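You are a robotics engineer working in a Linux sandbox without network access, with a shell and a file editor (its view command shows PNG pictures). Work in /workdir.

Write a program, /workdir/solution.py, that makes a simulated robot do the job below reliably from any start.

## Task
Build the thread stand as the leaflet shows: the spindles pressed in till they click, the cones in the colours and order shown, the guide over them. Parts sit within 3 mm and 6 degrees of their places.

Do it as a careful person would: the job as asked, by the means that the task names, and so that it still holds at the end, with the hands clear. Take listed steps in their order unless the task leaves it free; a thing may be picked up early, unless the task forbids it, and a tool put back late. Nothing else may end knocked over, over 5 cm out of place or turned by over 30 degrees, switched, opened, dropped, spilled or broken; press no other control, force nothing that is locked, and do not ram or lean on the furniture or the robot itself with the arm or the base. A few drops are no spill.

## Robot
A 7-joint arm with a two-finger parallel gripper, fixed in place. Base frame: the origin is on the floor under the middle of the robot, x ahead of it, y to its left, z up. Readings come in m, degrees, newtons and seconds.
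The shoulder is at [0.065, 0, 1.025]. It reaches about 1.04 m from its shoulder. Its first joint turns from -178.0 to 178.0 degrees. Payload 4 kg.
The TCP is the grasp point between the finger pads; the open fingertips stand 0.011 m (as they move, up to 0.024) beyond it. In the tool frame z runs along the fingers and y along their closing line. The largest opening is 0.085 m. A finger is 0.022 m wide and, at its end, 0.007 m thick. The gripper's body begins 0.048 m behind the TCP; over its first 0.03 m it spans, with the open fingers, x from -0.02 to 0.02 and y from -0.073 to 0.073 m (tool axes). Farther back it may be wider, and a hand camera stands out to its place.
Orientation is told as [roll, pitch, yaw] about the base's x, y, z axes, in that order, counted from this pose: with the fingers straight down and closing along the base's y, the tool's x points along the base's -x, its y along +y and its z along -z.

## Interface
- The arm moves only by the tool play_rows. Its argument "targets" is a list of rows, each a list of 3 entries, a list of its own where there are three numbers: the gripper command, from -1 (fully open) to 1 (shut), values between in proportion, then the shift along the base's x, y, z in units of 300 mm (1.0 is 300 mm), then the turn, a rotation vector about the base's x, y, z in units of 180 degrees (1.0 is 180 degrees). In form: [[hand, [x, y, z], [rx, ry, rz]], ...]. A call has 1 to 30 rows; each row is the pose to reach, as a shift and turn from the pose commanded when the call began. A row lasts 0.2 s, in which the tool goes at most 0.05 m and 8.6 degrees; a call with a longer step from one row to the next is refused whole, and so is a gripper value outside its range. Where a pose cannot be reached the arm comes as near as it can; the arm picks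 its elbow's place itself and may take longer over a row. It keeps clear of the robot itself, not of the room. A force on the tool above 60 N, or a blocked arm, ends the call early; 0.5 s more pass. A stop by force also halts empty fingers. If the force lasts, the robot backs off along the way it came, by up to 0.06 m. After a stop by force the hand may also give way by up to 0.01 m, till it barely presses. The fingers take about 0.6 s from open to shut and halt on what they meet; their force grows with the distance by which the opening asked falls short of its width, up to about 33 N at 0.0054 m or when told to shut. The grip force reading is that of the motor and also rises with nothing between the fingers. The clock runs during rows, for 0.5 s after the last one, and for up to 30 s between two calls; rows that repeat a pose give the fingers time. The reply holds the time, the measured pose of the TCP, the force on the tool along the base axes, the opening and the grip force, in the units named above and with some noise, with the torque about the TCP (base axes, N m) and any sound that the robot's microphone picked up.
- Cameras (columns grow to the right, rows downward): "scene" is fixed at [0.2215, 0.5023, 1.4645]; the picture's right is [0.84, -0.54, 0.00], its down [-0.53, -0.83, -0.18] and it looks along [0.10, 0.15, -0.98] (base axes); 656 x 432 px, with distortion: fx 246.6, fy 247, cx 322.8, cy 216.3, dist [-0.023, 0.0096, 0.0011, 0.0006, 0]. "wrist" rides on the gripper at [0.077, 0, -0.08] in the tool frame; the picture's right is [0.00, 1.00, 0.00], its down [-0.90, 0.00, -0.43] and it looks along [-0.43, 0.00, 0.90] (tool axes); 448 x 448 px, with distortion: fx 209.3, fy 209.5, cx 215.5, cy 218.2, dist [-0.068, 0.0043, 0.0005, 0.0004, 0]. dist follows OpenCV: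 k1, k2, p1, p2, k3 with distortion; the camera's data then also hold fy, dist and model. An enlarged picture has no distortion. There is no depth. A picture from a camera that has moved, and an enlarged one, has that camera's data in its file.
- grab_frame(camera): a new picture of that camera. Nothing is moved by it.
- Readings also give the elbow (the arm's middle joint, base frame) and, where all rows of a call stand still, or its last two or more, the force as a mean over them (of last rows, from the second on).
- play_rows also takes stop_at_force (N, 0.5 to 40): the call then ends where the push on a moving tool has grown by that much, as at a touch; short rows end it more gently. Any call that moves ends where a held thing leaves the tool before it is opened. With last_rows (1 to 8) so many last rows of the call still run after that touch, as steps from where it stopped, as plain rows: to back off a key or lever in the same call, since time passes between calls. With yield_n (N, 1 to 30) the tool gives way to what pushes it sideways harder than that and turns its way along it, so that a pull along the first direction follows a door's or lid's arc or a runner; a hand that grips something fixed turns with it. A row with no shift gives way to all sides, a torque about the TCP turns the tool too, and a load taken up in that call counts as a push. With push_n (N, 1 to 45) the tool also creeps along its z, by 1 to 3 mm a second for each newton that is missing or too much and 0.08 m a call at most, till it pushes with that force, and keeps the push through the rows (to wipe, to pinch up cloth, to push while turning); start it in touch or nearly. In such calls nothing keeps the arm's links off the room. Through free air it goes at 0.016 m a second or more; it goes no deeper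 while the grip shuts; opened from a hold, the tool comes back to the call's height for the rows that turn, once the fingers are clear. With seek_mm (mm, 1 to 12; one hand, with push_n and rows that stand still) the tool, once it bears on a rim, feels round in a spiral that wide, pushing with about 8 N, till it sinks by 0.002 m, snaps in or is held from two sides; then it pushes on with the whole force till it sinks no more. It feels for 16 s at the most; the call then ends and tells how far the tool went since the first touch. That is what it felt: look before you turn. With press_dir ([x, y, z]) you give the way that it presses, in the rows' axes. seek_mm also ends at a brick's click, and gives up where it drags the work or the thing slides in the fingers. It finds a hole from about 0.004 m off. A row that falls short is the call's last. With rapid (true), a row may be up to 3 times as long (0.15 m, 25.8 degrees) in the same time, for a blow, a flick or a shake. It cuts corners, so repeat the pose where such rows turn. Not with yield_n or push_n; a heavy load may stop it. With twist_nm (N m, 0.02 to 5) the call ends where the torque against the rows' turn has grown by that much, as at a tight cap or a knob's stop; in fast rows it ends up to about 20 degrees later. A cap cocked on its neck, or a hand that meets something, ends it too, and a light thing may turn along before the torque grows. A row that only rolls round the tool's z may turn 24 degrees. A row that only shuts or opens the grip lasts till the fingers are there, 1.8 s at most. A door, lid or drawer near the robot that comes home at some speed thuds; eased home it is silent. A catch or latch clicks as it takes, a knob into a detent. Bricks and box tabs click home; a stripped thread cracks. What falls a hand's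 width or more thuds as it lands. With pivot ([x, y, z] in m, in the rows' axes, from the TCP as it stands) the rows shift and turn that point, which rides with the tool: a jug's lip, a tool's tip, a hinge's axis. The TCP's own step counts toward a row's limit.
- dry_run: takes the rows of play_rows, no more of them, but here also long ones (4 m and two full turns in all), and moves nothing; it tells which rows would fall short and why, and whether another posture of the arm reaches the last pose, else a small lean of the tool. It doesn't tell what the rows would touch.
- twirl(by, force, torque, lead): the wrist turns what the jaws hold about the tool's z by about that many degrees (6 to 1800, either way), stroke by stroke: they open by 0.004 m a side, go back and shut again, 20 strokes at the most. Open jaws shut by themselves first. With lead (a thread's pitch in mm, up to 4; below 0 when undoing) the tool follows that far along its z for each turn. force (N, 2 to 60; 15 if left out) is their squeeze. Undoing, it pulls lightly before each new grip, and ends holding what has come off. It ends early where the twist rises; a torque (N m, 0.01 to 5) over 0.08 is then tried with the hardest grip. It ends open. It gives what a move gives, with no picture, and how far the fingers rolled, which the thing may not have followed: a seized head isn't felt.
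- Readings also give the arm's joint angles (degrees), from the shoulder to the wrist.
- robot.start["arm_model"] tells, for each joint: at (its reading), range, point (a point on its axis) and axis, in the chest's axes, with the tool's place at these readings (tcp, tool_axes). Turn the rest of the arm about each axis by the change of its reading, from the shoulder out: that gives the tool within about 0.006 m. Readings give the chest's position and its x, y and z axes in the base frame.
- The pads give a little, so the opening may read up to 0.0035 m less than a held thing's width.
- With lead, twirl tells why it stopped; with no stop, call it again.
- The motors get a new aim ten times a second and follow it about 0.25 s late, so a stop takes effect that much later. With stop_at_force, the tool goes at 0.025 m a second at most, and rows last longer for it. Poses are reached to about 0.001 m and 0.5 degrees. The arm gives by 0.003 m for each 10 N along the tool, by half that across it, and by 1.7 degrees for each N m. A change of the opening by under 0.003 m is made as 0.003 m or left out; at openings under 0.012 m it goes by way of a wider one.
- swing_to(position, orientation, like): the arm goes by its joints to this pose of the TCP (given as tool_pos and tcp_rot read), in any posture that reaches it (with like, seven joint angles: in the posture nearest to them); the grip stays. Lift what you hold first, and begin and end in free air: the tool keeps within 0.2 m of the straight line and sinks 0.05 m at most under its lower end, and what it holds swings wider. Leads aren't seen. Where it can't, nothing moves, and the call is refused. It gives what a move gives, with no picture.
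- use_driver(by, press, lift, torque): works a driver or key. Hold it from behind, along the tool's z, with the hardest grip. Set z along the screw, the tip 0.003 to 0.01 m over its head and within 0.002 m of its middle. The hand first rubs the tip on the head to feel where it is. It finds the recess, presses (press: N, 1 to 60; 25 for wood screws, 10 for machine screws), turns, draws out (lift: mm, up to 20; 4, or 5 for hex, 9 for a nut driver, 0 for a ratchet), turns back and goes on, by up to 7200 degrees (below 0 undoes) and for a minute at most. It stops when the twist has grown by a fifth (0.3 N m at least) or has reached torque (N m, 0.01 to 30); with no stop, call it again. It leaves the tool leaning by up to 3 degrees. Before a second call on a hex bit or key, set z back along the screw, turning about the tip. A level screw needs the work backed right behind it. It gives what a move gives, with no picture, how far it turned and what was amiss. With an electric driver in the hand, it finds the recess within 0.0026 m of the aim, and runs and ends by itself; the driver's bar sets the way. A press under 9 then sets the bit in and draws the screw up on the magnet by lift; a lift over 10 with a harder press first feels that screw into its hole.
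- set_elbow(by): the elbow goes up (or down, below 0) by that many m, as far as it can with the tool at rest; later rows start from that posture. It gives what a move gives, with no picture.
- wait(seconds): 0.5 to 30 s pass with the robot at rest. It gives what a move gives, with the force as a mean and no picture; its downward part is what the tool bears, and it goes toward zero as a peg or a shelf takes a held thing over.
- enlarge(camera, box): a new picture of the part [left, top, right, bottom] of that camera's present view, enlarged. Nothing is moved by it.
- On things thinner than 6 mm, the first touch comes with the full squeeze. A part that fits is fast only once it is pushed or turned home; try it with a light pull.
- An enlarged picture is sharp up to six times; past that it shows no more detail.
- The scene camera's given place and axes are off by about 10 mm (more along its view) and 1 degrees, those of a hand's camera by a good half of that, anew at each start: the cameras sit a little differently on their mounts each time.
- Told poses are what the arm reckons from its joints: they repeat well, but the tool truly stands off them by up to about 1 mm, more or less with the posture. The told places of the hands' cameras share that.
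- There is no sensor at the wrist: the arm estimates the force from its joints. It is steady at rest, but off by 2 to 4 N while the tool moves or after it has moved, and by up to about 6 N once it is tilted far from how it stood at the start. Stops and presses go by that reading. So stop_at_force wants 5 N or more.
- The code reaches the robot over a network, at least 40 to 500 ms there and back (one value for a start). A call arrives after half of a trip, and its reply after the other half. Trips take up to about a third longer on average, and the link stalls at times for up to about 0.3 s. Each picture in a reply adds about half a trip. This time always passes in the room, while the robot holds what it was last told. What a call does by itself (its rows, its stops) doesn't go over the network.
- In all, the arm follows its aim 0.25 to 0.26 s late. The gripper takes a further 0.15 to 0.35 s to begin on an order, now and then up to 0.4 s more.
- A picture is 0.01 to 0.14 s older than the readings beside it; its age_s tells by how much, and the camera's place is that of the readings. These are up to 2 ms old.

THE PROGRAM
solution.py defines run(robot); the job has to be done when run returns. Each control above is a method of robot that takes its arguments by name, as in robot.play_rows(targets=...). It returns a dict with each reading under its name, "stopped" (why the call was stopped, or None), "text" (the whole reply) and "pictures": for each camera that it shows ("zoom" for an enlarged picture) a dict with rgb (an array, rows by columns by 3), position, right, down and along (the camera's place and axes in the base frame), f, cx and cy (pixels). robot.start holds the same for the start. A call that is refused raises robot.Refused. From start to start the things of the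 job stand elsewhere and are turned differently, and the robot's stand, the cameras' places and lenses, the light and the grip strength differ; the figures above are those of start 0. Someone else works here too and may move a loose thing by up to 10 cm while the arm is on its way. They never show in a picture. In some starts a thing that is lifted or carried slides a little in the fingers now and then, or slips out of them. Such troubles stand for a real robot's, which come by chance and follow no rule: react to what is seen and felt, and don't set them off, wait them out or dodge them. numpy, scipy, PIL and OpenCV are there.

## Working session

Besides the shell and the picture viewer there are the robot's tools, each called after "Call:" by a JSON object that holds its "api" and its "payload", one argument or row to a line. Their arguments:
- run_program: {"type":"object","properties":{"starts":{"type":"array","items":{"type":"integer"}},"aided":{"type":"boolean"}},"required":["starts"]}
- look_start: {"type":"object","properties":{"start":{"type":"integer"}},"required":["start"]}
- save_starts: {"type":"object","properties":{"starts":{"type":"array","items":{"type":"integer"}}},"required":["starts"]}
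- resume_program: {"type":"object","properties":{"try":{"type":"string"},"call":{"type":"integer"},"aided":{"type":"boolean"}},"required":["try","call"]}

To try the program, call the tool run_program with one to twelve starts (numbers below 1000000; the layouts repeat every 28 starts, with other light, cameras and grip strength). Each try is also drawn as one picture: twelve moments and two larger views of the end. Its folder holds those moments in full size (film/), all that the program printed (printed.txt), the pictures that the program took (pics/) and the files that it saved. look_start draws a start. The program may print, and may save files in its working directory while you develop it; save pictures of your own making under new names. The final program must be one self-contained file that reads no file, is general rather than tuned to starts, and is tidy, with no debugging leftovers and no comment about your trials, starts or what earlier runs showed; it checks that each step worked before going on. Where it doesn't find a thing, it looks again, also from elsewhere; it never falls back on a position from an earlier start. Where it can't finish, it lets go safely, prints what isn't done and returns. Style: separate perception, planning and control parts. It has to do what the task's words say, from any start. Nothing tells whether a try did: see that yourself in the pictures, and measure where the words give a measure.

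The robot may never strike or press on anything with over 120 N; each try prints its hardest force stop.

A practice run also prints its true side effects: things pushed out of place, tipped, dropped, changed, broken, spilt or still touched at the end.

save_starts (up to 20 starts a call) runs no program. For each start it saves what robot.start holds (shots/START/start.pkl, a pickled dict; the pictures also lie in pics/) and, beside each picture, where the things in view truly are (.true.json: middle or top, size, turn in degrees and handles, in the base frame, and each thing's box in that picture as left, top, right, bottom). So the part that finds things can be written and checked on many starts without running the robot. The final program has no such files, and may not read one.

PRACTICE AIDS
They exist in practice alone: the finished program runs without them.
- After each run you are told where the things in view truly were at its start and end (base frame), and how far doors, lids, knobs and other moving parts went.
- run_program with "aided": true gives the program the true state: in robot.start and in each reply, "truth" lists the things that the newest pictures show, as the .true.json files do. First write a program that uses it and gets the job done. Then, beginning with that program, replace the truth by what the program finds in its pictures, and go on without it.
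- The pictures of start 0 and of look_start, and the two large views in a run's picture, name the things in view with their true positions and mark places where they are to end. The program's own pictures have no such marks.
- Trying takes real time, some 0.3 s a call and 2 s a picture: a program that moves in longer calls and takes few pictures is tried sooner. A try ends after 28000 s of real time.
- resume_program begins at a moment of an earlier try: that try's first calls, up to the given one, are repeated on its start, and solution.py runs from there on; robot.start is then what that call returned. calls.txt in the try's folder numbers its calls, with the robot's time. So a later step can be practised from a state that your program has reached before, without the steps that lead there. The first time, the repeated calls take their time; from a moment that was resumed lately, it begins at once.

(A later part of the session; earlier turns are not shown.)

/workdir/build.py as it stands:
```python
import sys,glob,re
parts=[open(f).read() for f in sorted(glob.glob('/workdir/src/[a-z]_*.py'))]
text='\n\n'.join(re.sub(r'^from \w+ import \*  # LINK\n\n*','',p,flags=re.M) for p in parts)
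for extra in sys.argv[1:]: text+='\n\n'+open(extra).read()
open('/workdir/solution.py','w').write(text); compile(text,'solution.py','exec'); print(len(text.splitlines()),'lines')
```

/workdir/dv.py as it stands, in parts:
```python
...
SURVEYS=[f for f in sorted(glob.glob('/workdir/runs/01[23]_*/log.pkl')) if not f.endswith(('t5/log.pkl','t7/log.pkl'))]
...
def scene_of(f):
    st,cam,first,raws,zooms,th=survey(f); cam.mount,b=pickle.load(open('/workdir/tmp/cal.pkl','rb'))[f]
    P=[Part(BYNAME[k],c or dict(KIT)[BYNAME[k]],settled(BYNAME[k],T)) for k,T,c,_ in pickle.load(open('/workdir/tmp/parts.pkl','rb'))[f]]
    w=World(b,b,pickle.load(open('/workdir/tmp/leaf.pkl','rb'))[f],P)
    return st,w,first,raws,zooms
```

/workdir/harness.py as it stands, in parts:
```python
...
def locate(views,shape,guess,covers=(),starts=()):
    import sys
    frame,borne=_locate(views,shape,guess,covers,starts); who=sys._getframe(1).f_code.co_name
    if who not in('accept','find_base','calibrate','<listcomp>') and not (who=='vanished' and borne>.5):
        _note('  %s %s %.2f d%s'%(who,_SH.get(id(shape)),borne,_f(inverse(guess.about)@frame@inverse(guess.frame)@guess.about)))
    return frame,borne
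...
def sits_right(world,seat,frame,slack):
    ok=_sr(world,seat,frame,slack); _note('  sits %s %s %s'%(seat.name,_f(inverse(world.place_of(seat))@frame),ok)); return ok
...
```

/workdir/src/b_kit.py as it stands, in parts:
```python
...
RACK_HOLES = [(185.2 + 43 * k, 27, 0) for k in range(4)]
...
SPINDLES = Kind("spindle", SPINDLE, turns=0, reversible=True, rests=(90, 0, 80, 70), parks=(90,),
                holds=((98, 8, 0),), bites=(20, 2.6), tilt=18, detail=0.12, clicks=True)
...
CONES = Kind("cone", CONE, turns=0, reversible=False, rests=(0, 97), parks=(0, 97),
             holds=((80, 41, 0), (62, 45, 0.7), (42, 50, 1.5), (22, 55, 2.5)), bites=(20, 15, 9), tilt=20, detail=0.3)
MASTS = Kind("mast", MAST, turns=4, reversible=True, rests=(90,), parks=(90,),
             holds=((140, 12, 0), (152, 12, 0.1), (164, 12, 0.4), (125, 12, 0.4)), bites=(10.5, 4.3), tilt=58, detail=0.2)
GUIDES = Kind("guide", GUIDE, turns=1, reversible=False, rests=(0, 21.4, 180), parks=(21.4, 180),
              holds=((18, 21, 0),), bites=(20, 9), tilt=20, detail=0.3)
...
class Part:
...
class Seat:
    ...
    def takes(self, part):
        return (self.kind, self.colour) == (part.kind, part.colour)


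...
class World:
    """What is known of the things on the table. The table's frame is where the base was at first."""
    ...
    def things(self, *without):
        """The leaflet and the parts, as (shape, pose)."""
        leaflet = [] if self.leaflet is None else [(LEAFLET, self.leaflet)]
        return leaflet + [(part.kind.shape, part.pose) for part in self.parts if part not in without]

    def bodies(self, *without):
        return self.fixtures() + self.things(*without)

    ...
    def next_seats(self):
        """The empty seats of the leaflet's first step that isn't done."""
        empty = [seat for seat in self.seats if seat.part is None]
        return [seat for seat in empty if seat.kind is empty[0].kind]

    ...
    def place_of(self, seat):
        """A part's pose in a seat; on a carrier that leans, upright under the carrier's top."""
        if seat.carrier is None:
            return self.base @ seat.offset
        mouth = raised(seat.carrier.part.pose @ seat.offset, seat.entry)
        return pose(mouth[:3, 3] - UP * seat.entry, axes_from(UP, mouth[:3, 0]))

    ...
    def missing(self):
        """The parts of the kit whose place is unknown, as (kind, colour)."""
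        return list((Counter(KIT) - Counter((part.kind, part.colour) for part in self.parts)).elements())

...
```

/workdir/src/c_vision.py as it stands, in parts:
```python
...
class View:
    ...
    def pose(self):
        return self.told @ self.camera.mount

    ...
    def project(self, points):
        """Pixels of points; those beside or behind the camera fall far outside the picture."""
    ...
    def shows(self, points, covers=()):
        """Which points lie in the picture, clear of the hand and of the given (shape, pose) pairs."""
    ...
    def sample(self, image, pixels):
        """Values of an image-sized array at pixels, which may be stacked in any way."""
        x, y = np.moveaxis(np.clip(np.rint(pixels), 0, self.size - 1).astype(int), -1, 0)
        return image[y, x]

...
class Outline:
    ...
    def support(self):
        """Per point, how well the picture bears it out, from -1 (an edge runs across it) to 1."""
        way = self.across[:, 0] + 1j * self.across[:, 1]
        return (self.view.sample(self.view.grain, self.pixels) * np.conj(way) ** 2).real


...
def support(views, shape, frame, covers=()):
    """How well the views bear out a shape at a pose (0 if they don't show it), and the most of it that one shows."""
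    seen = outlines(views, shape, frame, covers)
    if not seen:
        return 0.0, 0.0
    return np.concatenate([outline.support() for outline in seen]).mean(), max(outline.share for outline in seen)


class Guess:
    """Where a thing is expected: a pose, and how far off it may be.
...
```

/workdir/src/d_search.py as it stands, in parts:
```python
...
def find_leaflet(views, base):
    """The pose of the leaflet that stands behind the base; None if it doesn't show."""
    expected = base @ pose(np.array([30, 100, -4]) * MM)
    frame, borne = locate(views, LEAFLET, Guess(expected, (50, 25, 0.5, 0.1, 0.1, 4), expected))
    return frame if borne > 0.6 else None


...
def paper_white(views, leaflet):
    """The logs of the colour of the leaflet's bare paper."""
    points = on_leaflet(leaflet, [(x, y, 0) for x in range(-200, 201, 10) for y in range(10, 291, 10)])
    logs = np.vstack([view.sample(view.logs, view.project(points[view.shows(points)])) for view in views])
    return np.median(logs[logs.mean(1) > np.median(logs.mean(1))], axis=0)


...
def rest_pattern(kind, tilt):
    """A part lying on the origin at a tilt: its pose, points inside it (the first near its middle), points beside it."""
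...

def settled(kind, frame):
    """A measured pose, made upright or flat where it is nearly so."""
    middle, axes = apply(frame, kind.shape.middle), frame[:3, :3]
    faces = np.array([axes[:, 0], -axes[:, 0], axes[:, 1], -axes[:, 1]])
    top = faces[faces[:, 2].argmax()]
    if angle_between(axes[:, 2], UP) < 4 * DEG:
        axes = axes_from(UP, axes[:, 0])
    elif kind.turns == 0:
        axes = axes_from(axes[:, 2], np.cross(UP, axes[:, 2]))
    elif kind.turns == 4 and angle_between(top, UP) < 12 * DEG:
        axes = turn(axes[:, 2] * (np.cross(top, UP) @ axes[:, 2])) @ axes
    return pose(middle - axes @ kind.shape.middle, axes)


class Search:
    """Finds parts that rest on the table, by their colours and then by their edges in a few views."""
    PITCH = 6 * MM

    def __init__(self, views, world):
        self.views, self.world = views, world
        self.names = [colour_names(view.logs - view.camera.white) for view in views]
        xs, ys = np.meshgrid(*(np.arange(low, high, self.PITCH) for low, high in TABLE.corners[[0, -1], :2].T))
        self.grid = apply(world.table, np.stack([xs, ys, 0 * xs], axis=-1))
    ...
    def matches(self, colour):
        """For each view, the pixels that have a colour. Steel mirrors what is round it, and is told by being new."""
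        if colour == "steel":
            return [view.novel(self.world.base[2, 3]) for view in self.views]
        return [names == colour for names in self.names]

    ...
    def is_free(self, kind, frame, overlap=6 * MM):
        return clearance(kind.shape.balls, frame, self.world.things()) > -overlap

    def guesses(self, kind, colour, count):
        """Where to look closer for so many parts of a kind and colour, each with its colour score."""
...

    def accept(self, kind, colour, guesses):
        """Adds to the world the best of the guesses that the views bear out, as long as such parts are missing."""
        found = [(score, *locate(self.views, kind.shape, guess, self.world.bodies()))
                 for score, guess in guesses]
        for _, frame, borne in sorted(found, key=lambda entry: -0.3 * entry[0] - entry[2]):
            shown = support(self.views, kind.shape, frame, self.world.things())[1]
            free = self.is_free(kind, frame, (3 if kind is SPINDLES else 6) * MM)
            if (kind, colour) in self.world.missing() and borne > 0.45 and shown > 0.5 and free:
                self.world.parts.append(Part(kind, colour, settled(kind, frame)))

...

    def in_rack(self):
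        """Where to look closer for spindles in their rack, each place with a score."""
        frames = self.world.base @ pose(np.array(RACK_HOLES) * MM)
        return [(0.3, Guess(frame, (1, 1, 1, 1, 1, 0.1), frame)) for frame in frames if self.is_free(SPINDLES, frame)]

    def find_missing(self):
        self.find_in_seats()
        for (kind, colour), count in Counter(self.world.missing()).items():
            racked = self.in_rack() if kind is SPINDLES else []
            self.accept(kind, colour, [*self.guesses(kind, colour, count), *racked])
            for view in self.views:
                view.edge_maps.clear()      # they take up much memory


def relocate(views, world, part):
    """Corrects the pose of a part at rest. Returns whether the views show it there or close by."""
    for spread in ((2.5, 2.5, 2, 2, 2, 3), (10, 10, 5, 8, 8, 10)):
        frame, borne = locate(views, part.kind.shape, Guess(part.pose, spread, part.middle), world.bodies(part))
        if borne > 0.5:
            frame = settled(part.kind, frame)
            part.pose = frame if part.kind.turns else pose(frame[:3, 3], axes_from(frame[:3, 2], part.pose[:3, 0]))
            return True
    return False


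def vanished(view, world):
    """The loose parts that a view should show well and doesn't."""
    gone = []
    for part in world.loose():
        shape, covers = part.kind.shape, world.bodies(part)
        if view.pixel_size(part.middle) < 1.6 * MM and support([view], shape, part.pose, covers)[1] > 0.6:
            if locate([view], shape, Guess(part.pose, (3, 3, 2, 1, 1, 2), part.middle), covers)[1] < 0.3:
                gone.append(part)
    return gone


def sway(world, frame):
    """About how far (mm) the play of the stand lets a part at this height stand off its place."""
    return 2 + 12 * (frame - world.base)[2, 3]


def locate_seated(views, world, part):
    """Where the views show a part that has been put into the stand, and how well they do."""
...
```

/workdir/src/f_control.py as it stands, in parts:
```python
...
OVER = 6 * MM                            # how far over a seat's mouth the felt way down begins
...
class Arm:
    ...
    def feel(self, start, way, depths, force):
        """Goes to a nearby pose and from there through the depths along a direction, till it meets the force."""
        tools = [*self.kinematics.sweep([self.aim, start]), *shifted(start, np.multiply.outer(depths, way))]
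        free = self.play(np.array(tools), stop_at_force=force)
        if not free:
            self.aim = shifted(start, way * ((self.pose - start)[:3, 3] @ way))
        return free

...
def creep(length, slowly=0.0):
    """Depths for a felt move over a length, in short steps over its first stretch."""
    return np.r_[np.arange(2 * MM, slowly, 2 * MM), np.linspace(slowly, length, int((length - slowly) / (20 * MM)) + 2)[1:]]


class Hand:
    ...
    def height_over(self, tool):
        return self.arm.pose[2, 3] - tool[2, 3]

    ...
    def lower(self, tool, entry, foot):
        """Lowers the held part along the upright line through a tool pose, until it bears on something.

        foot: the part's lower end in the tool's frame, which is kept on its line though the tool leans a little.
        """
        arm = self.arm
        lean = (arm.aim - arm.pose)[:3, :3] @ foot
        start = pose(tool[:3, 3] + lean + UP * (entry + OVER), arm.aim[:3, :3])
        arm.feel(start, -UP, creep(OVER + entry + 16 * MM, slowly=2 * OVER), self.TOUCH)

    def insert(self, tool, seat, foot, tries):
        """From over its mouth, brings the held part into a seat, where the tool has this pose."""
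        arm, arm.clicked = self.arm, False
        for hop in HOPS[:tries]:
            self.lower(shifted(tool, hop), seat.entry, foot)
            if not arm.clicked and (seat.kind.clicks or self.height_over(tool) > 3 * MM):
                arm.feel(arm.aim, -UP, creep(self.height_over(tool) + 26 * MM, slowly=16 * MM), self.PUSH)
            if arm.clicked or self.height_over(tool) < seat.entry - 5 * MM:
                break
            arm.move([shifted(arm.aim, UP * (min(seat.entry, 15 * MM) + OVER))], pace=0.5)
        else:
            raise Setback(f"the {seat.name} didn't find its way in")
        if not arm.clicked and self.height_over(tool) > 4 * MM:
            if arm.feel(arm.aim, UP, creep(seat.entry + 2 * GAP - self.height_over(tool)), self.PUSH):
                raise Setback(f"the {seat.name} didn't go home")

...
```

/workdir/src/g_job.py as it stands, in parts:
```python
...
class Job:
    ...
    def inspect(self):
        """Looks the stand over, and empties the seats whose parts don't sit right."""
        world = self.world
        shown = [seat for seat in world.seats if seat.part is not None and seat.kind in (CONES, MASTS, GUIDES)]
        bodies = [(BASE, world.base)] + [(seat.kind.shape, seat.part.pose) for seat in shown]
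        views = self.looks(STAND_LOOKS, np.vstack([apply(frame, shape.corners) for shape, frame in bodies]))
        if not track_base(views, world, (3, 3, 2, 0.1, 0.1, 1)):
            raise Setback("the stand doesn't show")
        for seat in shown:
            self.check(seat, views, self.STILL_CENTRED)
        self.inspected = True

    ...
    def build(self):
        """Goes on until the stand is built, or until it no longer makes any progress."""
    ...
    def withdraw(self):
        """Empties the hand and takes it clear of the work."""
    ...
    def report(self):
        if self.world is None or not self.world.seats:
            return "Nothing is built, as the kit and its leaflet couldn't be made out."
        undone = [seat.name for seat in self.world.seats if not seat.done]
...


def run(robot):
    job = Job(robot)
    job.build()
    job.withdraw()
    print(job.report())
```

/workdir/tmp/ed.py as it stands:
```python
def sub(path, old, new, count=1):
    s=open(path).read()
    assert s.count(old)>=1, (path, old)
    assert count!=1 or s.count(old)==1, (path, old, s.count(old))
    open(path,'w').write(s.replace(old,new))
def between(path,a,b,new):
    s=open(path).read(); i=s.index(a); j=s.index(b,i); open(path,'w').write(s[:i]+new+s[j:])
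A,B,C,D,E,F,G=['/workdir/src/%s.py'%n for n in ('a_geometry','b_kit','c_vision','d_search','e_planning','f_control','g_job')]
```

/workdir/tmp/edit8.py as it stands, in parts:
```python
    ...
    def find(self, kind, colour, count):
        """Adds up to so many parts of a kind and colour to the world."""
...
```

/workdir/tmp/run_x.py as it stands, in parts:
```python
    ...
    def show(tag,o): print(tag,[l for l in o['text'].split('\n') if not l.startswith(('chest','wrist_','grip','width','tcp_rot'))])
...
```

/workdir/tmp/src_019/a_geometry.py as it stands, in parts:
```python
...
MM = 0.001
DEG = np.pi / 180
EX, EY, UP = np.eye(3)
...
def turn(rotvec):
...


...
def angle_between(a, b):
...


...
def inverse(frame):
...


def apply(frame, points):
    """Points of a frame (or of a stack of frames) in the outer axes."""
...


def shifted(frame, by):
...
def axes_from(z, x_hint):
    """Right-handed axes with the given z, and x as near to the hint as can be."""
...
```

```bash
cd /workdir/tmp && cat > e40.py <<'E'
from ed import *
between(D,'def settled(kind, frame):','class Search:','''def settled(kind, frame, upright_within=2 * DEG):
    """A measured pose, made upright or flat where it is nearly so."""
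    middle, axes = apply(frame, kind.shape.middle), frame[:3, :3]
    faces = np.array([axes[:, 0], -axes[:, 0], axes[:, 1], -axes[:, 1]])
    top = faces[faces[:, 2].argmax()]
    if angle_between(axes[:, 2], UP) < upright_within:
        axes = axes_from(UP, axes[:, 0])
    elif kind.turns == 0:
        axes = axes_from(axes[:, 2], np.cross(UP, axes[:, 2]))
    elif kind.turns == 4 and angle_between(top, UP) < 12 * DEG:
        axes = turn(axes[:, 2] * (np.cross(top, UP) @ axes[:, 2])) @ axes
    return pose(middle - axes @ kind.shape.middle, axes)


def locate_loose(views, kind, guess, covers):
    """Where the views show a part at rest, and how well; it leans a little only if they clearly say so."""
    frame, borne = locate(views, kind.shape, guess, covers)
    if borne > 0.3 and 2 * DEG <= angle_between(frame[:3, 2], UP) < 12 * DEG:
        upright = Guess(settled(kind, frame, 12 * DEG), (4, 4, 2, 0.1, 0.1, 3), apply(frame, kind.shape.middle))
        standing = locate(views, kind.shape, upright, covers)
        frame, borne = standing if standing[1] > borne - 0.05 else (frame, borne)
    return settled(kind, frame), borne


''')
between(D,'    def accept(self, kind, colour, guesses):','def relocate(','''    def in_rack(self):
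        """Where to look closer for spindles in their rack, each place with a score."""
        frames = self.world.base @ pose(np.array(RACK_HOLES) * MM)
        return [(0.3, Guess(frame, (1, 1, 1, 1, 1, 0.1), frame)) for frame in frames if self.is_free(SPINDLES, frame)]

    def at_rest(self, kind, colour, count):
        """Loose parts that the views may show, as (merit, part, no seat)."""
        for score, guess in [*self.guesses(kind, colour, count), *(self.in_rack() if kind is SPINDLES else [])]:
            frame, borne = locate_loose(self.views, kind, guess, self.world.bodies())
            if borne > 0.45:
                yield borne + 0.3 * score, Part(kind, colour, frame), None

    def colour_share(self, part):
        """How much the views show a part's colour where it stands upright."""
        frame, inside, _ = rest_pattern(part.kind, 0)
        points = apply(part.pose @ inverse(frame), inside)
        seen = np.concatenate([view.sample(match, view.project(points[view.shows(points)]))
                               for view, match in zip(self.views, self.matches(part.colour))])
        return seen.sum() / max(len(seen), 1)

    def in_seats(self, kind, colour):
        """Parts that the views may show in the seats that are due, as (merit, part, seat)."""
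        for seat in self.world.next_seats():
            part = Part(kind, colour, self.world.place_of(seat))
            if seat.takes(part):
                (frame, borne), score = locate_seated(self.views, self.world, part), self.colour_share(part)
                if borne > (0.45 if score > 0.4 else 0.62):
                    yield borne + 0.3 * score + (0.1 if sits_right(self.world, seat, frame, 4) else -0.15), part, seat

    def is_plain(self, part):
        """Whether a loose part would have room among the known ones, and would show well."""
        shown = support(self.views, part.kind.shape, part.pose, self.world.things())[1]
        return shown > 0.5 and self.is_free(part.kind, part.pose, (3 if part.kind is SPINDLES else 6) * MM)

    def find_missing(self):
        """Adds to the world, for each sort of part that is missing, the likeliest of those that the views show."""
        for (kind, colour), count in Counter(self.world.missing()).items():
            finds = [*self.at_rest(kind, colour, count), *self.in_seats(kind, colour)]
            for _, part, seat in sorted(finds, key=lambda find: -find[0]):
                if (kind, colour) in self.world.missing() and (seat or self.is_plain(part)):
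                    self.world.parts.append(part)
                    if seat:
                        seat.part = part
            for view in self.views:
                view.edge_maps.clear()      # they take up much memory


''')
sub(D,'''        frame, borne = locate(views, part.kind.shape, Guess(part.pose, spread, part.middle), world.bodies(part))
        if borne > 0.5:
            frame = settled(part.kind, frame)
''','''        frame, borne = locate_loose(views, part.kind, Guess(part.pose, spread, part.middle), world.bodies(part))
        if borne > 0.5:
''')
sub(G,"seat.kind in (CONES, MASTS, GUIDES)]","seat.kind in (CONES, GUIDES)]")
sub(G,'''    job.build()
    job.withdraw()
    print(job.report())''','''    try:
        job.build()
    finally:
        job.withdraw()
        print(job.report())''')
sub(F,'''        """Lowers the held part along the upright line through a tool pose, until it bears on something.
''','''        """Lowers the held part along the upright line through a tool pose. Returns whether it came to bear.
''')
sub(F,'''        arm.feel(start, -UP, creep(OVER + entry + 16 * MM, slowly=2 * OVER), self.TOUCH)''','''        return not arm.feel(start, -UP, creep(OVER + entry + 16 * MM, slowly=2 * OVER), self.TOUCH)''')
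sub(F,'''            self.lower(shifted(tool, hop), seat.entry, foot)
''','''            bears = self.lower(shifted(tool, hop), seat.entry, foot) or seat.kind.clicks
''')
sub(F,'''        if not arm.clicked and self.height_over(tool) > 4 * MM:''','''        if not arm.clicked and (self.height_over(tool) > 4 * MM or not bears):''')
E
python3 e40.py; cd ..; sed -i "s/who not in('accept',/who not in('at_rest',/; s/who=sys._getframe(1).f_code.co_name/who=sys._getframe(1).f_code.co_name; who=sys._getframe(2).f_code.co_name if who=='locate_loose' else who/" harness.py; grep -n "who" harness.py; (./py tmp/t15.py 0 7 > tmp/o1.txt 2>&1 &) ; ./py tmp/t15.py 7 20 > tmp/o2.txt 2>&1; sleep 5; cat tmp/o1.txt tmp/o2.txt
```

```text
11:    frame,borne=_locate(views,shape,guess,covers,starts); who=sys._getframe(1).f_code.co_name; who=sys._getframe(2).f_code.co_name if who=='locate_loose' else who
12:    if who not in('at_rest','find_base','calibrate','<listcomp>') and not (who=='vanished' and borne>.5):
13:        _note('  %s %s %.2f d%s'%(who,_SH.get(id(shape)),borne,_f(inverse(guess.about)@frame@inverse(guess.frame)@guess.about)))
012_start0      [] 17s
012_start18      [] 18s
012_start22      [] 16s
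012_start6    !!blac 0.83/1.00 4,0 | grec 0.81/1.00 4,0 | bluc 0.86/1.00 3,0  [] 17s
013_start1    !!blac 0.74/1.00 8,14  [] 18s
013_start10      [] 18s
013_start11      [] 17s
013_start14    !!teag 0.72/1.00 4,8 | !!whic 0.67/0.70 9,0  [] 18s
013_start2      [] 19s
013_start27    blac 0.81/1.00 4,0  [] 18s
013_start3    redc 0.80/0.96 3,2  [] 17s
013_start4    blac 0.82/0.90 4,2  [] 17s
013_start8      [] 17s
013_start9      [] 18s
```

```bash
cd /workdir && sed -n 70,110p dv.py; cat > tmp/t15b.py <<'E'
from dv import *
import d_search
old=d_search.locate_loose
def ll(views,kind,guess,covers):
    fr,b=locate(views,kind.shape,guess,covers); f2,b2=old(views,kind,guess,covers)
    t=angle_between(fr[:3,2],UP)/DEG
    if b>.5 and t<30: print('  ',kind.name,'free %.2f tilt %.1f'%(b,t),(apply(inverse(w0.base),apply(fr,kind.shape.middle))/MM).round(0),'-> %.2f tilt %.1f'%(b2,angle_between(f2[:3,2],UP)/DEG),(apply(inverse(w0.base),apply(f2,kind.shape.middle))/MM).round(0))
    return f2,b2
d_search.locate_loose=ll
for name in sys.argv[1:]:
    f=[x for x in SURVEYS if name+'/' in x][0]
    st,w0,first,raws,zooms=scene_of(f)
    lf=find_leaflet(raws,w0.base); first.camera.white=paper_white(raws,lf)
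    print(name,[(p.colour[:3]+p.kind.name[0],(apply(inverse(w0.base),p.middle)/MM).round(0).tolist(),round(angle_between(p.pose[:3,2],UP)/DEG)) for p in w0.parts if p.kind is not SPINDLES])
    w=World(w0.base,w0.base,lf); Search(raws,w).find_missing()
E
./py tmp/t15b.py 013_start1 013_start14
```

```text
        k=kind_of(t)
        if k is None or any(p.kind is k and np.linalg.norm(p.middle-t['centre'])<.01 for p in parts): continue
        c=np.array(t['centre']); R=turn(UP*t['yaw']*DEG); cands=[]
        if t['tilt']<2: cands=[R]
        elif k is MASTS: cands=[R@turn(EX*90*DEG),R@turn(EY*90*DEG)]
        elif k is GUIDES: cands=[R@turn(EX*t['tilt']*DEG),R@turn(-EX*t['tilt']*DEG)]
        else: cands=[turn(heading(a*DEG)*t['tilt']*DEG) for a in np.arange(0,360,30.)]
        Ts=[pose(c-Q@k.shape.middle,Q) for Q in cands]
        Ts=sorted(Ts,key=lambda T:-support(views,k.shape,T)[0])[:2]
        sp=(1,1,1,.3,.3,.3) if t['tilt']<2 else (1.5,1.5,1.5,3,3,8 if t['tilt']>45 else 2)
        T,s=max([locate(views,k.shape,Guess(T,sp,c)) for T in Ts],key=lambda e:e[1])
        p=Part(k,t['name'].split()[0] if k is CONES else dict(KIT)[k],T); p.s=s; p.tilt=t['tilt']; parts.append(p)
    return parts
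BYNAME={k.name:k for k in (SPINDLES,HOLDERS,CONES,MASTS,GUIDES)}
def scene_of(f):
    st,cam,first,raws,zooms,th=survey(f); cam.mount,b=pickle.load(open('/workdir/tmp/cal.pkl','rb'))[f]
    P=[Part(BYNAME[k],c or dict(KIT)[BYNAME[k]],settled(BYNAME[k],T)) for k,T,c,_ in pickle.load(open('/workdir/tmp/parts.pkl','rb'))[f]]
    w=World(b,b,pickle.load(open('/workdir/tmp/leaf.pkl','rb'))[f],P)
    return st,w,first,raws,zooms
013_start1 [('blac', [212.0, -169.0, 19.0], 0), ('whic', [-321.0, -145.0, 55.0], 0), ('blac', [322.0, -193.0, 19.0], 0), ('redc', [-210.0, 27.0, 54.0], 0), ('blac', [212.0, -68.0, 19.0], 0), ('yelc', [-212.0, -148.0, 54.0], 0), ('blac', [359.0, -46.0, 15.0], 14), ('bluc', [-210.0, -68.0, 54.0], 0), ('whim', [-0.0, -92.0, 14.0], 90), ('teag', [-0.0, -168.0, 20.0], 0), ('grec', [-295.0, -18.0, 54.0], 0)]
   guide free 0.71 tilt 0.6 [  -0. -168.   20.] -> 0.71 tilt 0.0 [  -0. -168.   20.]
   guide free 0.71 tilt 0.2 [  -0. -168.   20.] -> 0.71 tilt 0.0 [  -0. -168.   20.]
   cone holder free 0.83 tilt 0.2 [212. -68.  19.] -> 0.83 tilt 0.0 [212. -68.  19.]
   cone holder free 0.81 tilt 0.3 [ 212. -169.   19.] -> 0.81 tilt 0.0 [ 212. -169.   19.]
   cone holder free 0.83 tilt 0.2 [212. -68.  19.] -> 0.83 tilt 0.0 [212. -68.  19.]
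   cone holder free 0.89 tilt 0.1 [ 322. -193.   20.] -> 0.89 tilt 0.0 [ 322. -193.   20.]
   cone holder free 0.82 tilt 0.4 [ 212. -169.   19.] -> 0.82 tilt 0.0 [ 212. -169.   19.]
   cone holder free 0.91 tilt 0.1 [ 322. -193.   20.] -> 0.91 tilt 0.0 [ 322. -193.   20.]
   cone holder free 0.70 tilt 3.0 [354. -47.  21.] -> 0.75 tilt 0.0 [354. -47.  21.]
   cone holder free 0.77 tilt 9.8 [357. -47.  16.] -> 0.77 tilt 9.8 [357. -47.  16.]
   cone free 0.83 tilt 0.3 [-210.   27.   54.] -> 0.83 tilt 0.0 [-210.   27.   54.]
   cone free 0.75 tilt 0.2 [-212. -148.   55.] -> 0.75 tilt 0.0 [-212. -148.   55.]
   cone free 0.74 tilt 1.5 [-214. -148.   53.] -> 0.74 tilt 0.0 [-214. -148.   53.]
   cone free 0.82 tilt 0.2 [-295.  -18.   55.] -> 0.82 tilt 0.0 [-295.  -18.   55.]
   cone free 0.83 tilt 0.3 [-295.  -18.   54.] -> 0.83 tilt 0.0 [-295.  -18.   54.]
   cone free 0.90 tilt 0.2 [-210.  -68.   54.] -> 0.90 tilt 0.0 [-210.  -68.   54.]
   cone free 0.74 tilt 6.8 [-200.  -69.   63.] -> 0.89 tilt 0.0 [-210.  -68.   57.]
   cone free 0.76 tilt 0.4 [-321. -145.   56.] -> 0.76 tilt 0.0 [-321. -145.   56.]
   spindle free 0.63 tilt 0.1 [185.  26.  55.] -> 0.63 tilt 0.0 [185.  26.  55.]
   spindle free 0.64 tilt 0.2 [228.  26.  56.] -> 0.64 tilt 0.0 [228.  26.  56.]
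   spindle free 0.59 tilt 0.3 [271.  27.  55.] -> 0.59 tilt 0.0 [271.  27.  55.]
   spindle free 0.67 tilt 0.5 [314.  26.  55.] -> 0.67 tilt 0.0 [314.  26.  55.]
013_start14 [('blac', [262.0, -158.0, 20.0], 0), ('whic', [-329.0, -106.0, 54.0], 0), ('blac', [360.0, -188.0, 15.0], 13), ('redc', [-269.0, 60.0, 54.0], 0), ('blac', [212.0, -68.0, 20.0], 0), ('yelc', [-258.0, -207.0, 54.0], 0), ('blac', [300.0, -68.0, 20.0], 0), ('bluc', [-214.0, -120.0, 55.0], 0), ('whim', [-0.0, -92.0, 13.0], 90), ('teag', [44.0, -173.0, 17.0], 8), ('grec', [-295.0, -18.0, 54.0], 0)]
   guide free 0.74 tilt 7.2 [  44. -173.   17.] -> 0.72 tilt 0.0 [  44. -172.   19.]
   guide free 0.62 tilt 3.5 [  45. -173.   15.] -> 0.72 tilt 0.0 [  45. -171.   20.]
   cone holder free 0.86 tilt 0.1 [300. -68.  21.] -> 0.86 tilt 0.0 [300. -68.  21.]
   cone holder free 0.78 tilt 0.4 [212. -68.  20.] -> 0.78 tilt 0.0 [212. -68.  20.]
   cone holder free 0.83 tilt 0.2 [ 262. -158.   19.] -> 0.83 tilt 0.0 [ 262. -158.   19.]
   cone holder free 0.78 tilt 0.3 [212. -68.  20.] -> 0.78 tilt 0.0 [212. -68.  20.]
   cone holder free 0.82 tilt 0.1 [ 262. -158.   20.] -> 0.82 tilt 0.0 [ 262. -158.   20.]
   cone holder free 0.86 tilt 0.1 [300. -68.  21.] -> 0.86 tilt 0.0 [300. -68.  21.]
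   cone holder free 0.89 tilt 13.1 [ 360. -188.   15.] -> 0.89 tilt 13.1 [ 360. -188.   15.]
   cone free 0.90 tilt 0.4 [-268.   60.   54.] -> 0.90 tilt 0.0 [-268.   60.   54.]
   cone free 0.78 tilt 2.9 [-275.   63.   49.] -> 0.90 tilt 0.0 [-269.   60.   54.]
   cone free 0.81 tilt 0.4 [-257. -207.   55.] -> 0.81 tilt 0.0 [-257. -207.   55.]
   cone free 0.89 tilt 0.3 [-295.  -18.   55.] -> 0.89 tilt 0.0 [-295.  -18.   55.]
   cone free 0.89 tilt 0.2 [-295.  -18.   55.] -> 0.89 tilt 0.0 [-295.  -18.   55.]
   cone free 0.89 tilt 0.3 [-214. -120.   55.] -> 0.89 tilt 0.0 [-214. -120.   55.]
   cone free 0.70 tilt 1.0 [-336. -107.   51.] -> 0.70 tilt 0.0 [-336. -107.   51.]
   spindle free 0.65 tilt 0.1 [185.  27.  56.] -> 0.65 tilt 0.0 [185.  27.  56.]
   spindle free 0.59 tilt 0.5 [228.  27.  56.] -> 0.59 tilt 0.0 [228.  27.  56.]
   spindle free 0.55 tilt 0.3 [271.  27.  55.] -> 0.55 tilt 0.0 [271.  27.  55.]
   spindle free 0.71 tilt 0.3 [314.  27.  55.] -> 0.71 tilt 0.0 [314.  27.  55.]
```

```bash
cd /workdir/tmp && cat > e41.py <<'E'
from ed import *
sub(D,'upright_within=2 * DEG','upright_within=4 * DEG')
sub(D,'''    """Where the views show a part at rest, and how well; it leans a little only if they clearly say so."""''','''    """Where the views show a part at rest, and how well. A cone that seems to lean a little is tried upright too."""''')
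sub(D,'''    if borne > 0.3 and 2 * DEG <= angle_between(frame[:3, 2], UP) < 12 * DEG:''','''    if kind is CONES and 1.5 * DEG < angle_between(frame[:3, 2], UP) < 12 * DEG:''')
sub(D,'standing[1] > borne - 0.05','standing[1] > borne - 0.04')
E
python3 e41.py; cd ..; (./py tmp/t15.py 0 7 > tmp/o1.txt 2>&1 &) ; ./py tmp/t15.py 7 20 > tmp/o2.txt 2>&1; sleep 5; cat tmp/o1.txt tmp/o2.txt; python3 build.py harness.py
```

```text
012_start0      [] 18s
012_start18      [] 18s
012_start22      [] 17s
012_start6    grec 0.81/1.00 4,0 | bluc 0.86/1.00 3,0  [] 18s
013_start1      [] 17s
013_start10      [] 19s
013_start11      [] 19s
013_start14    !!whic 0.67/0.70 9,0  [] 18s
013_start2      [] 18s
013_start27    blac 0.81/1.00 4,0  [] 18s
013_start3    redc 0.80/0.96 3,2  [] 17s
013_start4    blac 0.82/0.90 4,2  [] 18s
013_start8      [] 18s
013_start9      [] 18s
2324 lines
```

Call:
{"api": "run_program", "payload": {
  "starts": [16,17,19,20,21,23,24,25],
  "aided": true
}}

```text
start 16: the program ran to its end; ended at 658 s after 335 calls; force stops 0; side effects: none; picture: runs/022_start16/film.png
truly, at the start (base frame, m): cone holder middle [0.308, 0.26, 0.77], turned 19.0 degrees; white thread cone middle [-0.079, 0.609, 0.805], turned -18.0 degrees; cone holder middle [0.375, 0.16, 0.767], turned -92.0 degrees; red thread cone middle [0.122, 0.702, 0.805], turned -45.0 degrees; cone holder middle [0.353, 0.337, 0.77], turned -45.0 degrees; yellow thread cone middle [0.017, 0.558, 0.805], turned 149.0 degrees; cone holder middle [0.416, 0.275, 0.77], turned -45.0 degrees; blue thread cone middle [0.055, 0.635, 0.805], turned -45.0 degrees; mast middle [0.186, 0.47, 0.764], turned -131.0 degrees; thread guide middle [0.133, 0.416, 0.77], turned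 -45.0 degrees; spindle middle [0.401, 0.423, 0.805], turned -45.0 degrees; spindle middle [0.432, 0.393, 0.805], turned -45.0 degrees; spindle middle [0.462, 0.362, 0.805], turned -45.0 degrees; spindle middle [0.493, 0.332, 0.805], turned -45.0 degrees
truly, at the end (base frame, m): cone holder middle [0.267, 0.499, 0.788], turned 79.0 degrees; white thread cone middle [0.162, 0.603, 0.827], turned -18.0 degrees; cone holder middle [0.215, 0.551, 0.788], turned -137.0 degrees; red thread cone middle [0.215, 0.55, 0.827], turned -41.0 degrees; cone holder middle [0.162, 0.603, 0.788], turned 7.0 degrees; yellow thread cone middle [0.267, 0.497, 0.827], turned 150.0 degrees; cone holder middle [0.319, 0.446, 0.788], turned -40.0 degrees; blue thread cone middle [0.319, 0.445, 0.827], turned -47.0 degrees; mast middle [0.276, 0.56, 0.888], turned 135.0 degrees; thread guide middle [0.256, 0.54, 1.001], turned -45.0 degrees; spindle middle [0.319, 0.446, 0.81], turned -45.0 degrees; thread stand base middle [0.251, 0.535, 0.773], turned -45.0 degrees; thread stand job board middle [0.196, 0.48, 0.758], turned -45.0 degrees; thread stand leaflet middle [0.378, 0.661, 0.873], turned -45.0 degrees; green thread cone middle [0.03, 0.731, 0.805], turned -45.0 degrees
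Setback: a part isn't where it was
The thread stand is built.
calls 335 real 2249 cpu 112 MB 277

start 17: the program ran to its end; ended at 708 s after 376 calls; force stops 0; side effects: none; picture: runs/022_start17/film.png
truly, at the start (base frame, m): cone holder middle [0.623, 0.426, 0.766], turned 155.0 degrees; white thread cone middle [0.008, 0.714, 0.805], turned -169.0 degrees; cone holder middle [0.494, 0.306, 0.77], turned -12.0 degrees; red thread cone middle [0.208, 0.769, 0.805], turned -136.0 degrees; cone holder middle [0.375, 0.373, 0.77], turned 173.0 degrees; yellow thread cone middle [0.055, 0.635, 0.805], turned -45.0 degrees; cone holder middle [0.471, 0.422, 0.77], turned 147.0 degrees; blue thread cone middle [0.126, 0.706, 0.805], turned -45.0 degrees; mast middle [0.257, 0.54, 0.764], turned -131.0 degrees; thread guide middle [0.204, 0.487, 0.77], turned -45.0 degrees; spindle middle [0.472, 0.494, 0.805], turned -45.0 degrees; spindle middle [0.503, 0.463, 0.805], turned -45.0 degrees; spindle middle [0.533, 0.433, 0.805], turned -45.0 degrees; spindle middle [0.563, 0.403, 0.805], turned -45.0 degrees; thread stand job board middle [0.267, 0.55, 0.758], turned -45.0 degrees; thread stand base middle [0.322, 0.605, 0.773], turned -45.0 degrees
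truly, at the end (base frame, m): cone holder middle [0.337, 0.569, 0.788], turned -147.0 degrees; white thread cone middle [0.233, 0.673, 0.827], turned -164.0 degrees; cone holder middle [0.233, 0.674, 0.788], turned 11.0 degrees; red thread cone middle [0.285, 0.621, 0.827], turned -101.0 degrees; cone holder middle [0.285, 0.622, 0.788], turned -152.0 degrees; yellow thread cone middle [0.338, 0.569, 0.827], turned -47.0 degrees; cone holder middle [0.39, 0.517, 0.788], turned 135.0 degrees; blue thread cone middle [0.39, 0.516, 0.827], turned -46.0 degrees; mast middle [0.347, 0.631, 0.888], turned 135.0 degrees; thread guide middle [0.327, 0.611, 1.003], turned -45.0 degrees; spindle middle [0.39, 0.516, 0.81], turned -45.0 degrees; spindle middle [0.338, 0.569, 0.81], turned -45.0 degrees; spindle middle [0.285, 0.621, 0.81], turned -45.0 degrees; spindle middle [0.233, 0.673, 0.81], turned -45.0 degrees; thread stand job board middle [0.267, 0.55, 0.758], turned -45.0 degrees; thread stand base middle [0.322, 0.605, 0.773], turned -45.0 degrees
Setback: a part isn't where it was
Setback: there is no free way for the arm
Setback: the white mast didn't find its way in
The thread stand is built.
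calls 376 real 2540 cpu 103 MB 275

start 19: the program ran to its end; ended at 702 s after 326 calls; force stops 0; side effects: none; picture: runs/022_start19/film.png
truly, at the start (base frame, m): cone holder middle [0.449, 0.288, 0.77], turned 99.0 degrees; white thread cone middle [0.097, 0.727, 0.805], turned -45.0 degrees; cone holder middle [0.508, 0.206, 0.766], turned -152.0 degrees; red thread cone middle [0.263, 0.773, 0.805], turned -45.0 degrees; cone holder middle [0.495, 0.407, 0.77], turned -45.0 degrees; yellow thread cone middle [0.137, 0.603, 0.805], turned -160.0 degrees; cone holder middle [0.633, 0.332, 0.766], turned 128.0 degrees; blue thread cone middle [0.036, 0.675, 0.805], turned 111.0 degrees; mast middle [0.328, 0.54, 0.764], turned -130.0 degrees; thread guide middle [0.275, 0.487, 0.77], turned -45.0 degrees; spindle middle [0.543, 0.494, 0.805], turned -45.0 degrees; spindle middle [0.573, 0.463, 0.805], turned -45.0 degrees; spindle middle [0.604, 0.433, 0.805], turned -45.0 degrees; spindle middle [0.634, 0.403, 0.805], turned -45.0 degrees; thread stand job board middle [0.338, 0.55, 0.758], turned -45.0 degrees; thread stand base middle [0.393, 0.605, 0.773], turned -45.0 degrees
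truly, at the end (base frame, m): cone holder middle [0.409, 0.569, 0.788], turned 55.0 degrees; white thread cone middle [0.304, 0.673, 0.827], turned -47.0 degrees; cone holder middle [0.356, 0.621, 0.788], turned -168.0 degrees; red thread cone middle [0.357, 0.621, 0.827], turned -20.0 degrees; cone holder middle [0.461, 0.517, 0.788], turned -34.0 degrees; yellow thread cone middle [0.409, 0.568, 0.827], turned -157.0 degrees; cone holder middle [0.304, 0.674, 0.788], turned 114.0 degrees; blue thread cone middle [0.461, 0.517, 0.827], turned 115.0 degrees; mast middle [0.418, 0.63, 0.888], turned 45.0 degrees; thread guide middle [0.398, 0.61, 1.001], turned -45.0 degrees; spindle middle [0.409, 0.569, 0.81], turned -30.0 degrees; spindle middle [0.356, 0.621, 0.81], turned -15.0 degrees; thread stand job board middle [0.338, 0.55, 0.758], turned -45.0 degrees; thread stand base middle [0.393, 0.605, 0.773], turned -45.0 degrees
The thread stand is built.
calls 326 real 2393 cpu 103 MB 276

start 20: the program ran to its end; ended at 590 s after 334 calls; force stops 0; side effects: none; picture: runs/022_start20/film.png
truly, at the start (base frame, m): cone holder middle [0.389, 0.231, 0.77], turned -45.0 degrees; white thread cone middle [0.037, 0.609, 0.805], turned 142.0 degrees; cone holder middle [0.44, 0.15, 0.77], turned -24.0 degrees; red thread cone middle [0.228, 0.667, 0.805], turned -45.0 degrees; cone holder middle [0.459, 0.301, 0.77], turned -45.0 degrees; yellow thread cone middle [0.09, 0.529, 0.805], turned -45.0 degrees; cone holder middle [0.549, 0.27, 0.77], turned -122.0 degrees; blue thread cone middle [0.161, 0.6, 0.805], turned -45.0 degrees; mast middle [0.293, 0.434, 0.764], turned -131.0 degrees; thread guide middle [0.239,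 0.381, 0.77], turned -45.0 degrees; spindle middle [0.508, 0.388, 0.805], turned -45.0 degrees; spindle middle [0.538, 0.357, 0.805], turned -45.0 degrees; spindle middle [0.568, 0.327, 0.805], turned -45.0 degrees; spindle middle [0.599, 0.297, 0.805], turned -45.0 degrees; thread stand job board middle [0.302, 0.444, 0.758], turned -45.0 degrees; thread stand base middle [0.358, 0.499, 0.773], turned -45.0 degrees
truly, at the end (base frame, m): cone holder middle [0.321, 0.516, 0.788], turned 17.0 degrees; white thread cone middle [0.268, 0.567, 0.827], turned 138.0 degrees; cone holder middle [0.373, 0.463, 0.788], turned -78.0 degrees; red thread cone middle [0.321, 0.515, 0.827], turned -45.0 degrees; cone holder middle [0.425, 0.411, 0.788], turned -38.0 degrees; yellow thread cone middle [0.373, 0.463, 0.827], turned -48.0 degrees; cone holder middle [0.269, 0.568, 0.788], turned -93.0 degrees; blue thread cone middle [0.426, 0.41, 0.827], turned -44.0 degrees; mast middle [0.383, 0.524, 0.888], turned 135.0 degrees; thread guide middle [0.363, 0.504, 1.001], turned -45.0 degrees; spindle middle [0.425, 0.41, 0.81], turned -45.0 degrees; thread stand job board middle [0.302, 0.444, 0.758], turned -45.0 degrees; thread stand base middle [0.358, 0.499, 0.773], turned -45.0 degrees; thread stand leaflet middle [0.484, 0.626, 0.873], turned -45.0 degrees; green thread cone middle [0.136, 0.695, 0.805], turned -45.0 degrees
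Setback: a part isn't where it was
The thread stand is built.
calls 334 real 2132 cpu 105 MB 275

start 21: the program ran to its end; ended at 612 s after 328 calls; force stops 0; side effects: none; picture: runs/022_start21/film.png
truly, at the start (base frame, m): cone holder middle [0.413, 0.235, 0.77], turned -51.0 degrees; white thread cone middle [0.038, 0.641, 0.805], turned -68.0 degrees; cone holder middle [0.518, 0.185, 0.77], turned -112.0 degrees; red thread cone middle [0.246, 0.689, 0.805], turned 46.0 degrees; cone holder middle [0.488, 0.327, 0.77], turned -132.0 degrees; yellow thread cone middle [0.126, 0.532, 0.805], turned -64.0 degrees; cone holder middle [0.557, 0.275, 0.77], turned -45.0 degrees; blue thread cone middle [0.179, 0.629, 0.805], turned -161.0 degrees; mast middle [0.328, 0.47, 0.764], turned -131.0 degrees; thread guide middle [0.275, 0.416, 0.77], turned -45.0 degrees; spindle middle [0.543, 0.423, 0.805], turned -45.0 degrees; spindle middle [0.573, 0.393, 0.805], turned -45.0 degrees; spindle middle [0.604, 0.362, 0.805], turned -45.0 degrees; spindle middle [0.634, 0.332, 0.805], turned -45.0 degrees; thread stand job board middle [0.338, 0.48, 0.758], turned -45.0 degrees; thread stand base middle [0.393, 0.535, 0.773], turned -45.0 degrees
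truly, at the end (base frame, m): cone holder middle [0.408, 0.499, 0.788], turned -106.0 degrees; white thread cone middle [0.304, 0.602, 0.827], turned -66.0 degrees; cone holder middle [0.356, 0.55, 0.788], turned -133.0 degrees; red thread cone middle [0.356, 0.55, 0.827], turned 52.0 degrees; cone holder middle [0.304, 0.603, 0.788], turned -119.0 degrees; yellow thread cone middle [0.408, 0.497, 0.827], turned -62.0 degrees; cone holder middle [0.46, 0.446, 0.788], turned -35.0 degrees; blue thread cone middle [0.461, 0.446, 0.827], turned -166.0 degrees; mast middle [0.418, 0.56, 0.888], turned 45.0 degrees; thread guide middle [0.398, 0.54, 1.001], turned -45.0 degrees; spindle middle [0.461, 0.446, 0.81], turned -52.0 degrees; spindle middle [0.409, 0.498, 0.81], turned -45.0 degrees; spindle middle [0.356, 0.55, 0.81], turned -51.0 degrees; spindle middle [0.304, 0.603, 0.81], turned -45.0 degrees; thread stand job board middle [0.338, 0.48, 0.758], turned -45.0 degrees; thread stand base middle [0.393, 0.535, 0.773], turned -45.0 degrees
The thread stand is built.
calls 328 real 2107 cpu 93 MB 274

start 23: the program ran to its end; ended at 1078 s after 575 calls; force stops 0; side effects: none; picture: runs/022_start23/film.png
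truly, at the start (base frame, m): cone holder middle [0.36, 0.233, 0.77], turned 108.0 degrees; white thread cone middle [-0.011, 0.606, 0.805], turned 146.0 degrees; cone holder middle [0.456, 0.132, 0.77], turned 20.0 degrees; red thread cone middle [0.228, 0.667, 0.805], turned -45.0 degrees; cone holder middle [0.46, 0.301, 0.77], turned -45.0 degrees; yellow thread cone middle [0.102, 0.502, 0.805], turned 13.0 degrees; cone holder middle [0.552, 0.224, 0.77], turned -158.0 degrees; blue thread cone middle [0.146, 0.584, 0.805], turned -69.0 degrees; mast middle [0.293, 0.434, 0.764], turned -131.0 degrees; thread guide middle [0.239, 0.381, 0.77], turned -45.0 degrees; spindle middle [0.508, 0.387, 0.805], turned -45.0 degrees; spindle middle [0.538, 0.357, 0.805], turned -45.0 degrees; spindle middle [0.569, 0.327, 0.805], turned -45.0 degrees; spindle middle [0.599, 0.296, 0.805], turned -45.0 degrees; thread stand job board middle [0.303, 0.444, 0.758], turned -45.0 degrees; thread stand base middle [0.358, 0.499, 0.773], turned -45.0 degrees
truly, at the end (base frame, m): cone holder middle [0.373, 0.463, 0.788], turned 179.0 degrees; white thread cone middle [0.268, 0.567, 0.827], turned 142.0 degrees; cone holder middle [0.321, 0.515, 0.788], turned -27.0 degrees; red thread cone middle [0.321, 0.514, 0.827], turned -38.0 degrees; cone holder middle [0.425, 0.411, 0.788], turned -49.0 degrees; yellow thread cone middle [0.374, 0.462, 0.827], turned 9.0 degrees; cone holder middle [0.269, 0.568, 0.788], turned -172.0 degrees; blue thread cone middle [0.426, 0.41, 0.827], turned -66.0 degrees; mast middle [0.418, 0.491, 0.795], turned -45.0 degrees; thread guide middle [0.161, 0.545, 0.757], turned -45.0 degrees; spindle middle [0.373, 0.463, 0.81], turned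 -45.0 degrees; spindle middle [0.321, 0.515, 0.81], turned -45.0 degrees; spindle middle [0.269, 0.567, 0.81], turned -45.0 degrees; thread stand base middle [0.358, 0.499, 0.773], turned -45.0 degrees; thread stand job board middle [0.303, 0.444, 0.758], turned -45.0 degrees; thread stand leaflet middle [0.488, 0.625, 0.873], turned -44.0 degrees
Setback: the seat of the teal guide doesn't show clearly
Setback: the teal guide didn't go home
Setback: the teal guide didn't go home
Setback: the seat of the teal guide doesn't show clearly
Setback: the teal guide didn't go home
Setback: the teal guide didn't go home
Setback: the seat of the teal guide doesn't show clearly
Setback: the teal guide didn't go home
Setback: the teal guide didn't go home
Setback: there is no place to leave the part
Setback: there is no place to leave the part
Setback: there is no place to leave the part
Setback: the seat of the teal guide doesn't show clearly
Setback: the teal guide didn't go home
Setback: the teal guide didn't go home
Setback: the seat of the teal guide doesn't show clearly
Setback: the teal guide didn't go home
Setback: the teal guide didn't go home
Setback: there is no free way for the arm
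Setback: there is no free way for the arm
Setback: there is no place to leave the part
Not in place: teal guide.
calls 575 real 3727 cpu 166 MB 275

start 24: the program ran to its end; ended at 580 s after 347 calls; force stops 0; side effects: none; picture: runs/022_start24/film.png
truly, at the start (base frame, m): cone holder middle [0.404, 0.333, 0.77], turned -39.0 degrees; white thread cone middle [0.12, 0.595, 0.805], turned 128.0 degrees; cone holder middle [0.534, 0.246, 0.767], turned -135.0 degrees; red thread cone middle [0.263, 0.773, 0.805], turned -45.0 degrees; cone holder middle [0.515, 0.418, 0.77], turned 158.0 degrees; yellow thread cone middle [0.178, 0.661, 0.805], turned -110.0 degrees; cone holder middle [0.591, 0.297, 0.766], turned 131.0 degrees; blue thread cone middle [0.028, 0.677, 0.805], turned 155.0 degrees; mast middle [0.328, 0.54, 0.764], turned -131.0 degrees; thread guide middle [0.275, 0.487, 0.77], turned -45.0 degrees; spindle middle [0.543, 0.494, 0.805], turned -45.0 degrees; spindle middle [0.573, 0.463, 0.805], turned -45.0 degrees; spindle middle [0.604, 0.433, 0.805], turned -45.0 degrees; spindle middle [0.634, 0.403, 0.805], turned -45.0 degrees
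truly, at the end (base frame, m): cone holder middle [0.409, 0.568, 0.788], turned -84.0 degrees; white thread cone middle [0.302, 0.675, 0.827], turned 134.0 degrees; cone holder middle [0.356, 0.62, 0.788], turned -135.0 degrees; red thread cone middle [0.356, 0.62, 0.827], turned -79.0 degrees; cone holder middle [0.461, 0.517, 0.788], turned 158.0 degrees; yellow thread cone middle [0.409, 0.569, 0.827], turned -109.0 degrees; cone holder middle [0.303, 0.674, 0.788], turned 133.0 degrees; blue thread cone middle [0.461, 0.516, 0.827], turned 157.0 degrees; mast middle [0.418, 0.63, 0.888], turned 45.0 degrees; thread guide middle [0.398, 0.61, 1.001], turned -45.0 degrees; spindle middle [0.408, 0.569, 0.81], turned -30.0 degrees; spindle middle [0.356, 0.621, 0.81], turned -15.0 degrees; thread stand job board middle [0.338, 0.55, 0.758], turned -45.0 degrees; thread stand base middle [0.393, 0.605, 0.773], turned -45.0 degrees
Setback: the red cone didn't go home
The thread stand is built.
calls 347 real 2114 cpu 88 MB 275

start 25: the program ran to its end; ended at 676 s after 373 calls; force stops 0; side effects: none; picture: runs/022_start25/film.png
truly, at the start (base frame, m): cone holder middle [0.424, 0.337, 0.77], turned -45.0 degrees; white thread cone middle [0.034, 0.721, 0.805], turned 15.0 degrees; cone holder middle [0.533, 0.247, 0.767], turned -148.0 degrees; red thread cone middle [0.263, 0.773, 0.805], turned -45.0 degrees; cone holder middle [0.495, 0.407, 0.77], turned -45.0 degrees; yellow thread cone middle [0.102, 0.774, 0.805], turned 138.0 degrees; cone holder middle [0.557, 0.345, 0.77], turned -45.0 degrees; blue thread cone middle [0.138, 0.663, 0.805], turned -79.0 degrees; mast middle [0.328, 0.54, 0.764], turned -130.0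 degrees; thread guide middle [0.275, 0.487, 0.77], turned -45.0 degrees; spindle middle [0.543, 0.494, 0.805], turned -45.0 degrees; spindle middle [0.573, 0.463, 0.805], turned -45.0 degrees; spindle middle [0.604, 0.433, 0.805], turned -45.0 degrees; spindle middle [0.634, 0.403, 0.805], turned -45.0 degrees; thread stand job board middle [0.338, 0.55, 0.758], turned -45.0 degrees; thread stand base middle [0.393, 0.605, 0.773], turned -45.0 degrees
truly, at the end (base frame, m): cone holder middle [0.409, 0.569, 0.788], turned -90.0 degrees; white thread cone middle [0.303, 0.674, 0.827], turned 22.0 degrees; cone holder middle [0.304, 0.674, 0.788], turned -131.0 degrees; red thread cone middle [0.356, 0.621, 0.827], turned -40.0 degrees; cone holder middle [0.461, 0.517, 0.788], turned -45.0 degrees; yellow thread cone middle [0.409, 0.569, 0.827], turned -118.0 degrees; cone holder middle [0.356, 0.622, 0.788], turned -76.0 degrees; blue thread cone middle [0.461, 0.516, 0.827], turned -78.0 degrees; mast middle [0.418, 0.63, 0.888], turned 45.0 degrees; thread guide middle [0.398, 0.61, 1.001], turned -45.0 degrees; spindle middle [0.409, 0.569, 0.81], turned -30.0 degrees; spindle middle [0.356, 0.621, 0.81], turned -21.0 degrees; thread stand job board middle [0.338, 0.55, 0.758], turned -45.0 degrees; thread stand base middle [0.393, 0.605, 0.773], turned -45.0 degrees
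Setback: the part slipped out of the fingers
Setback: a part isn't where it was
Setback: the teal guide didn't go home
The thread stand is built.
calls 373 real 2608 cpu 227 MB 275
```

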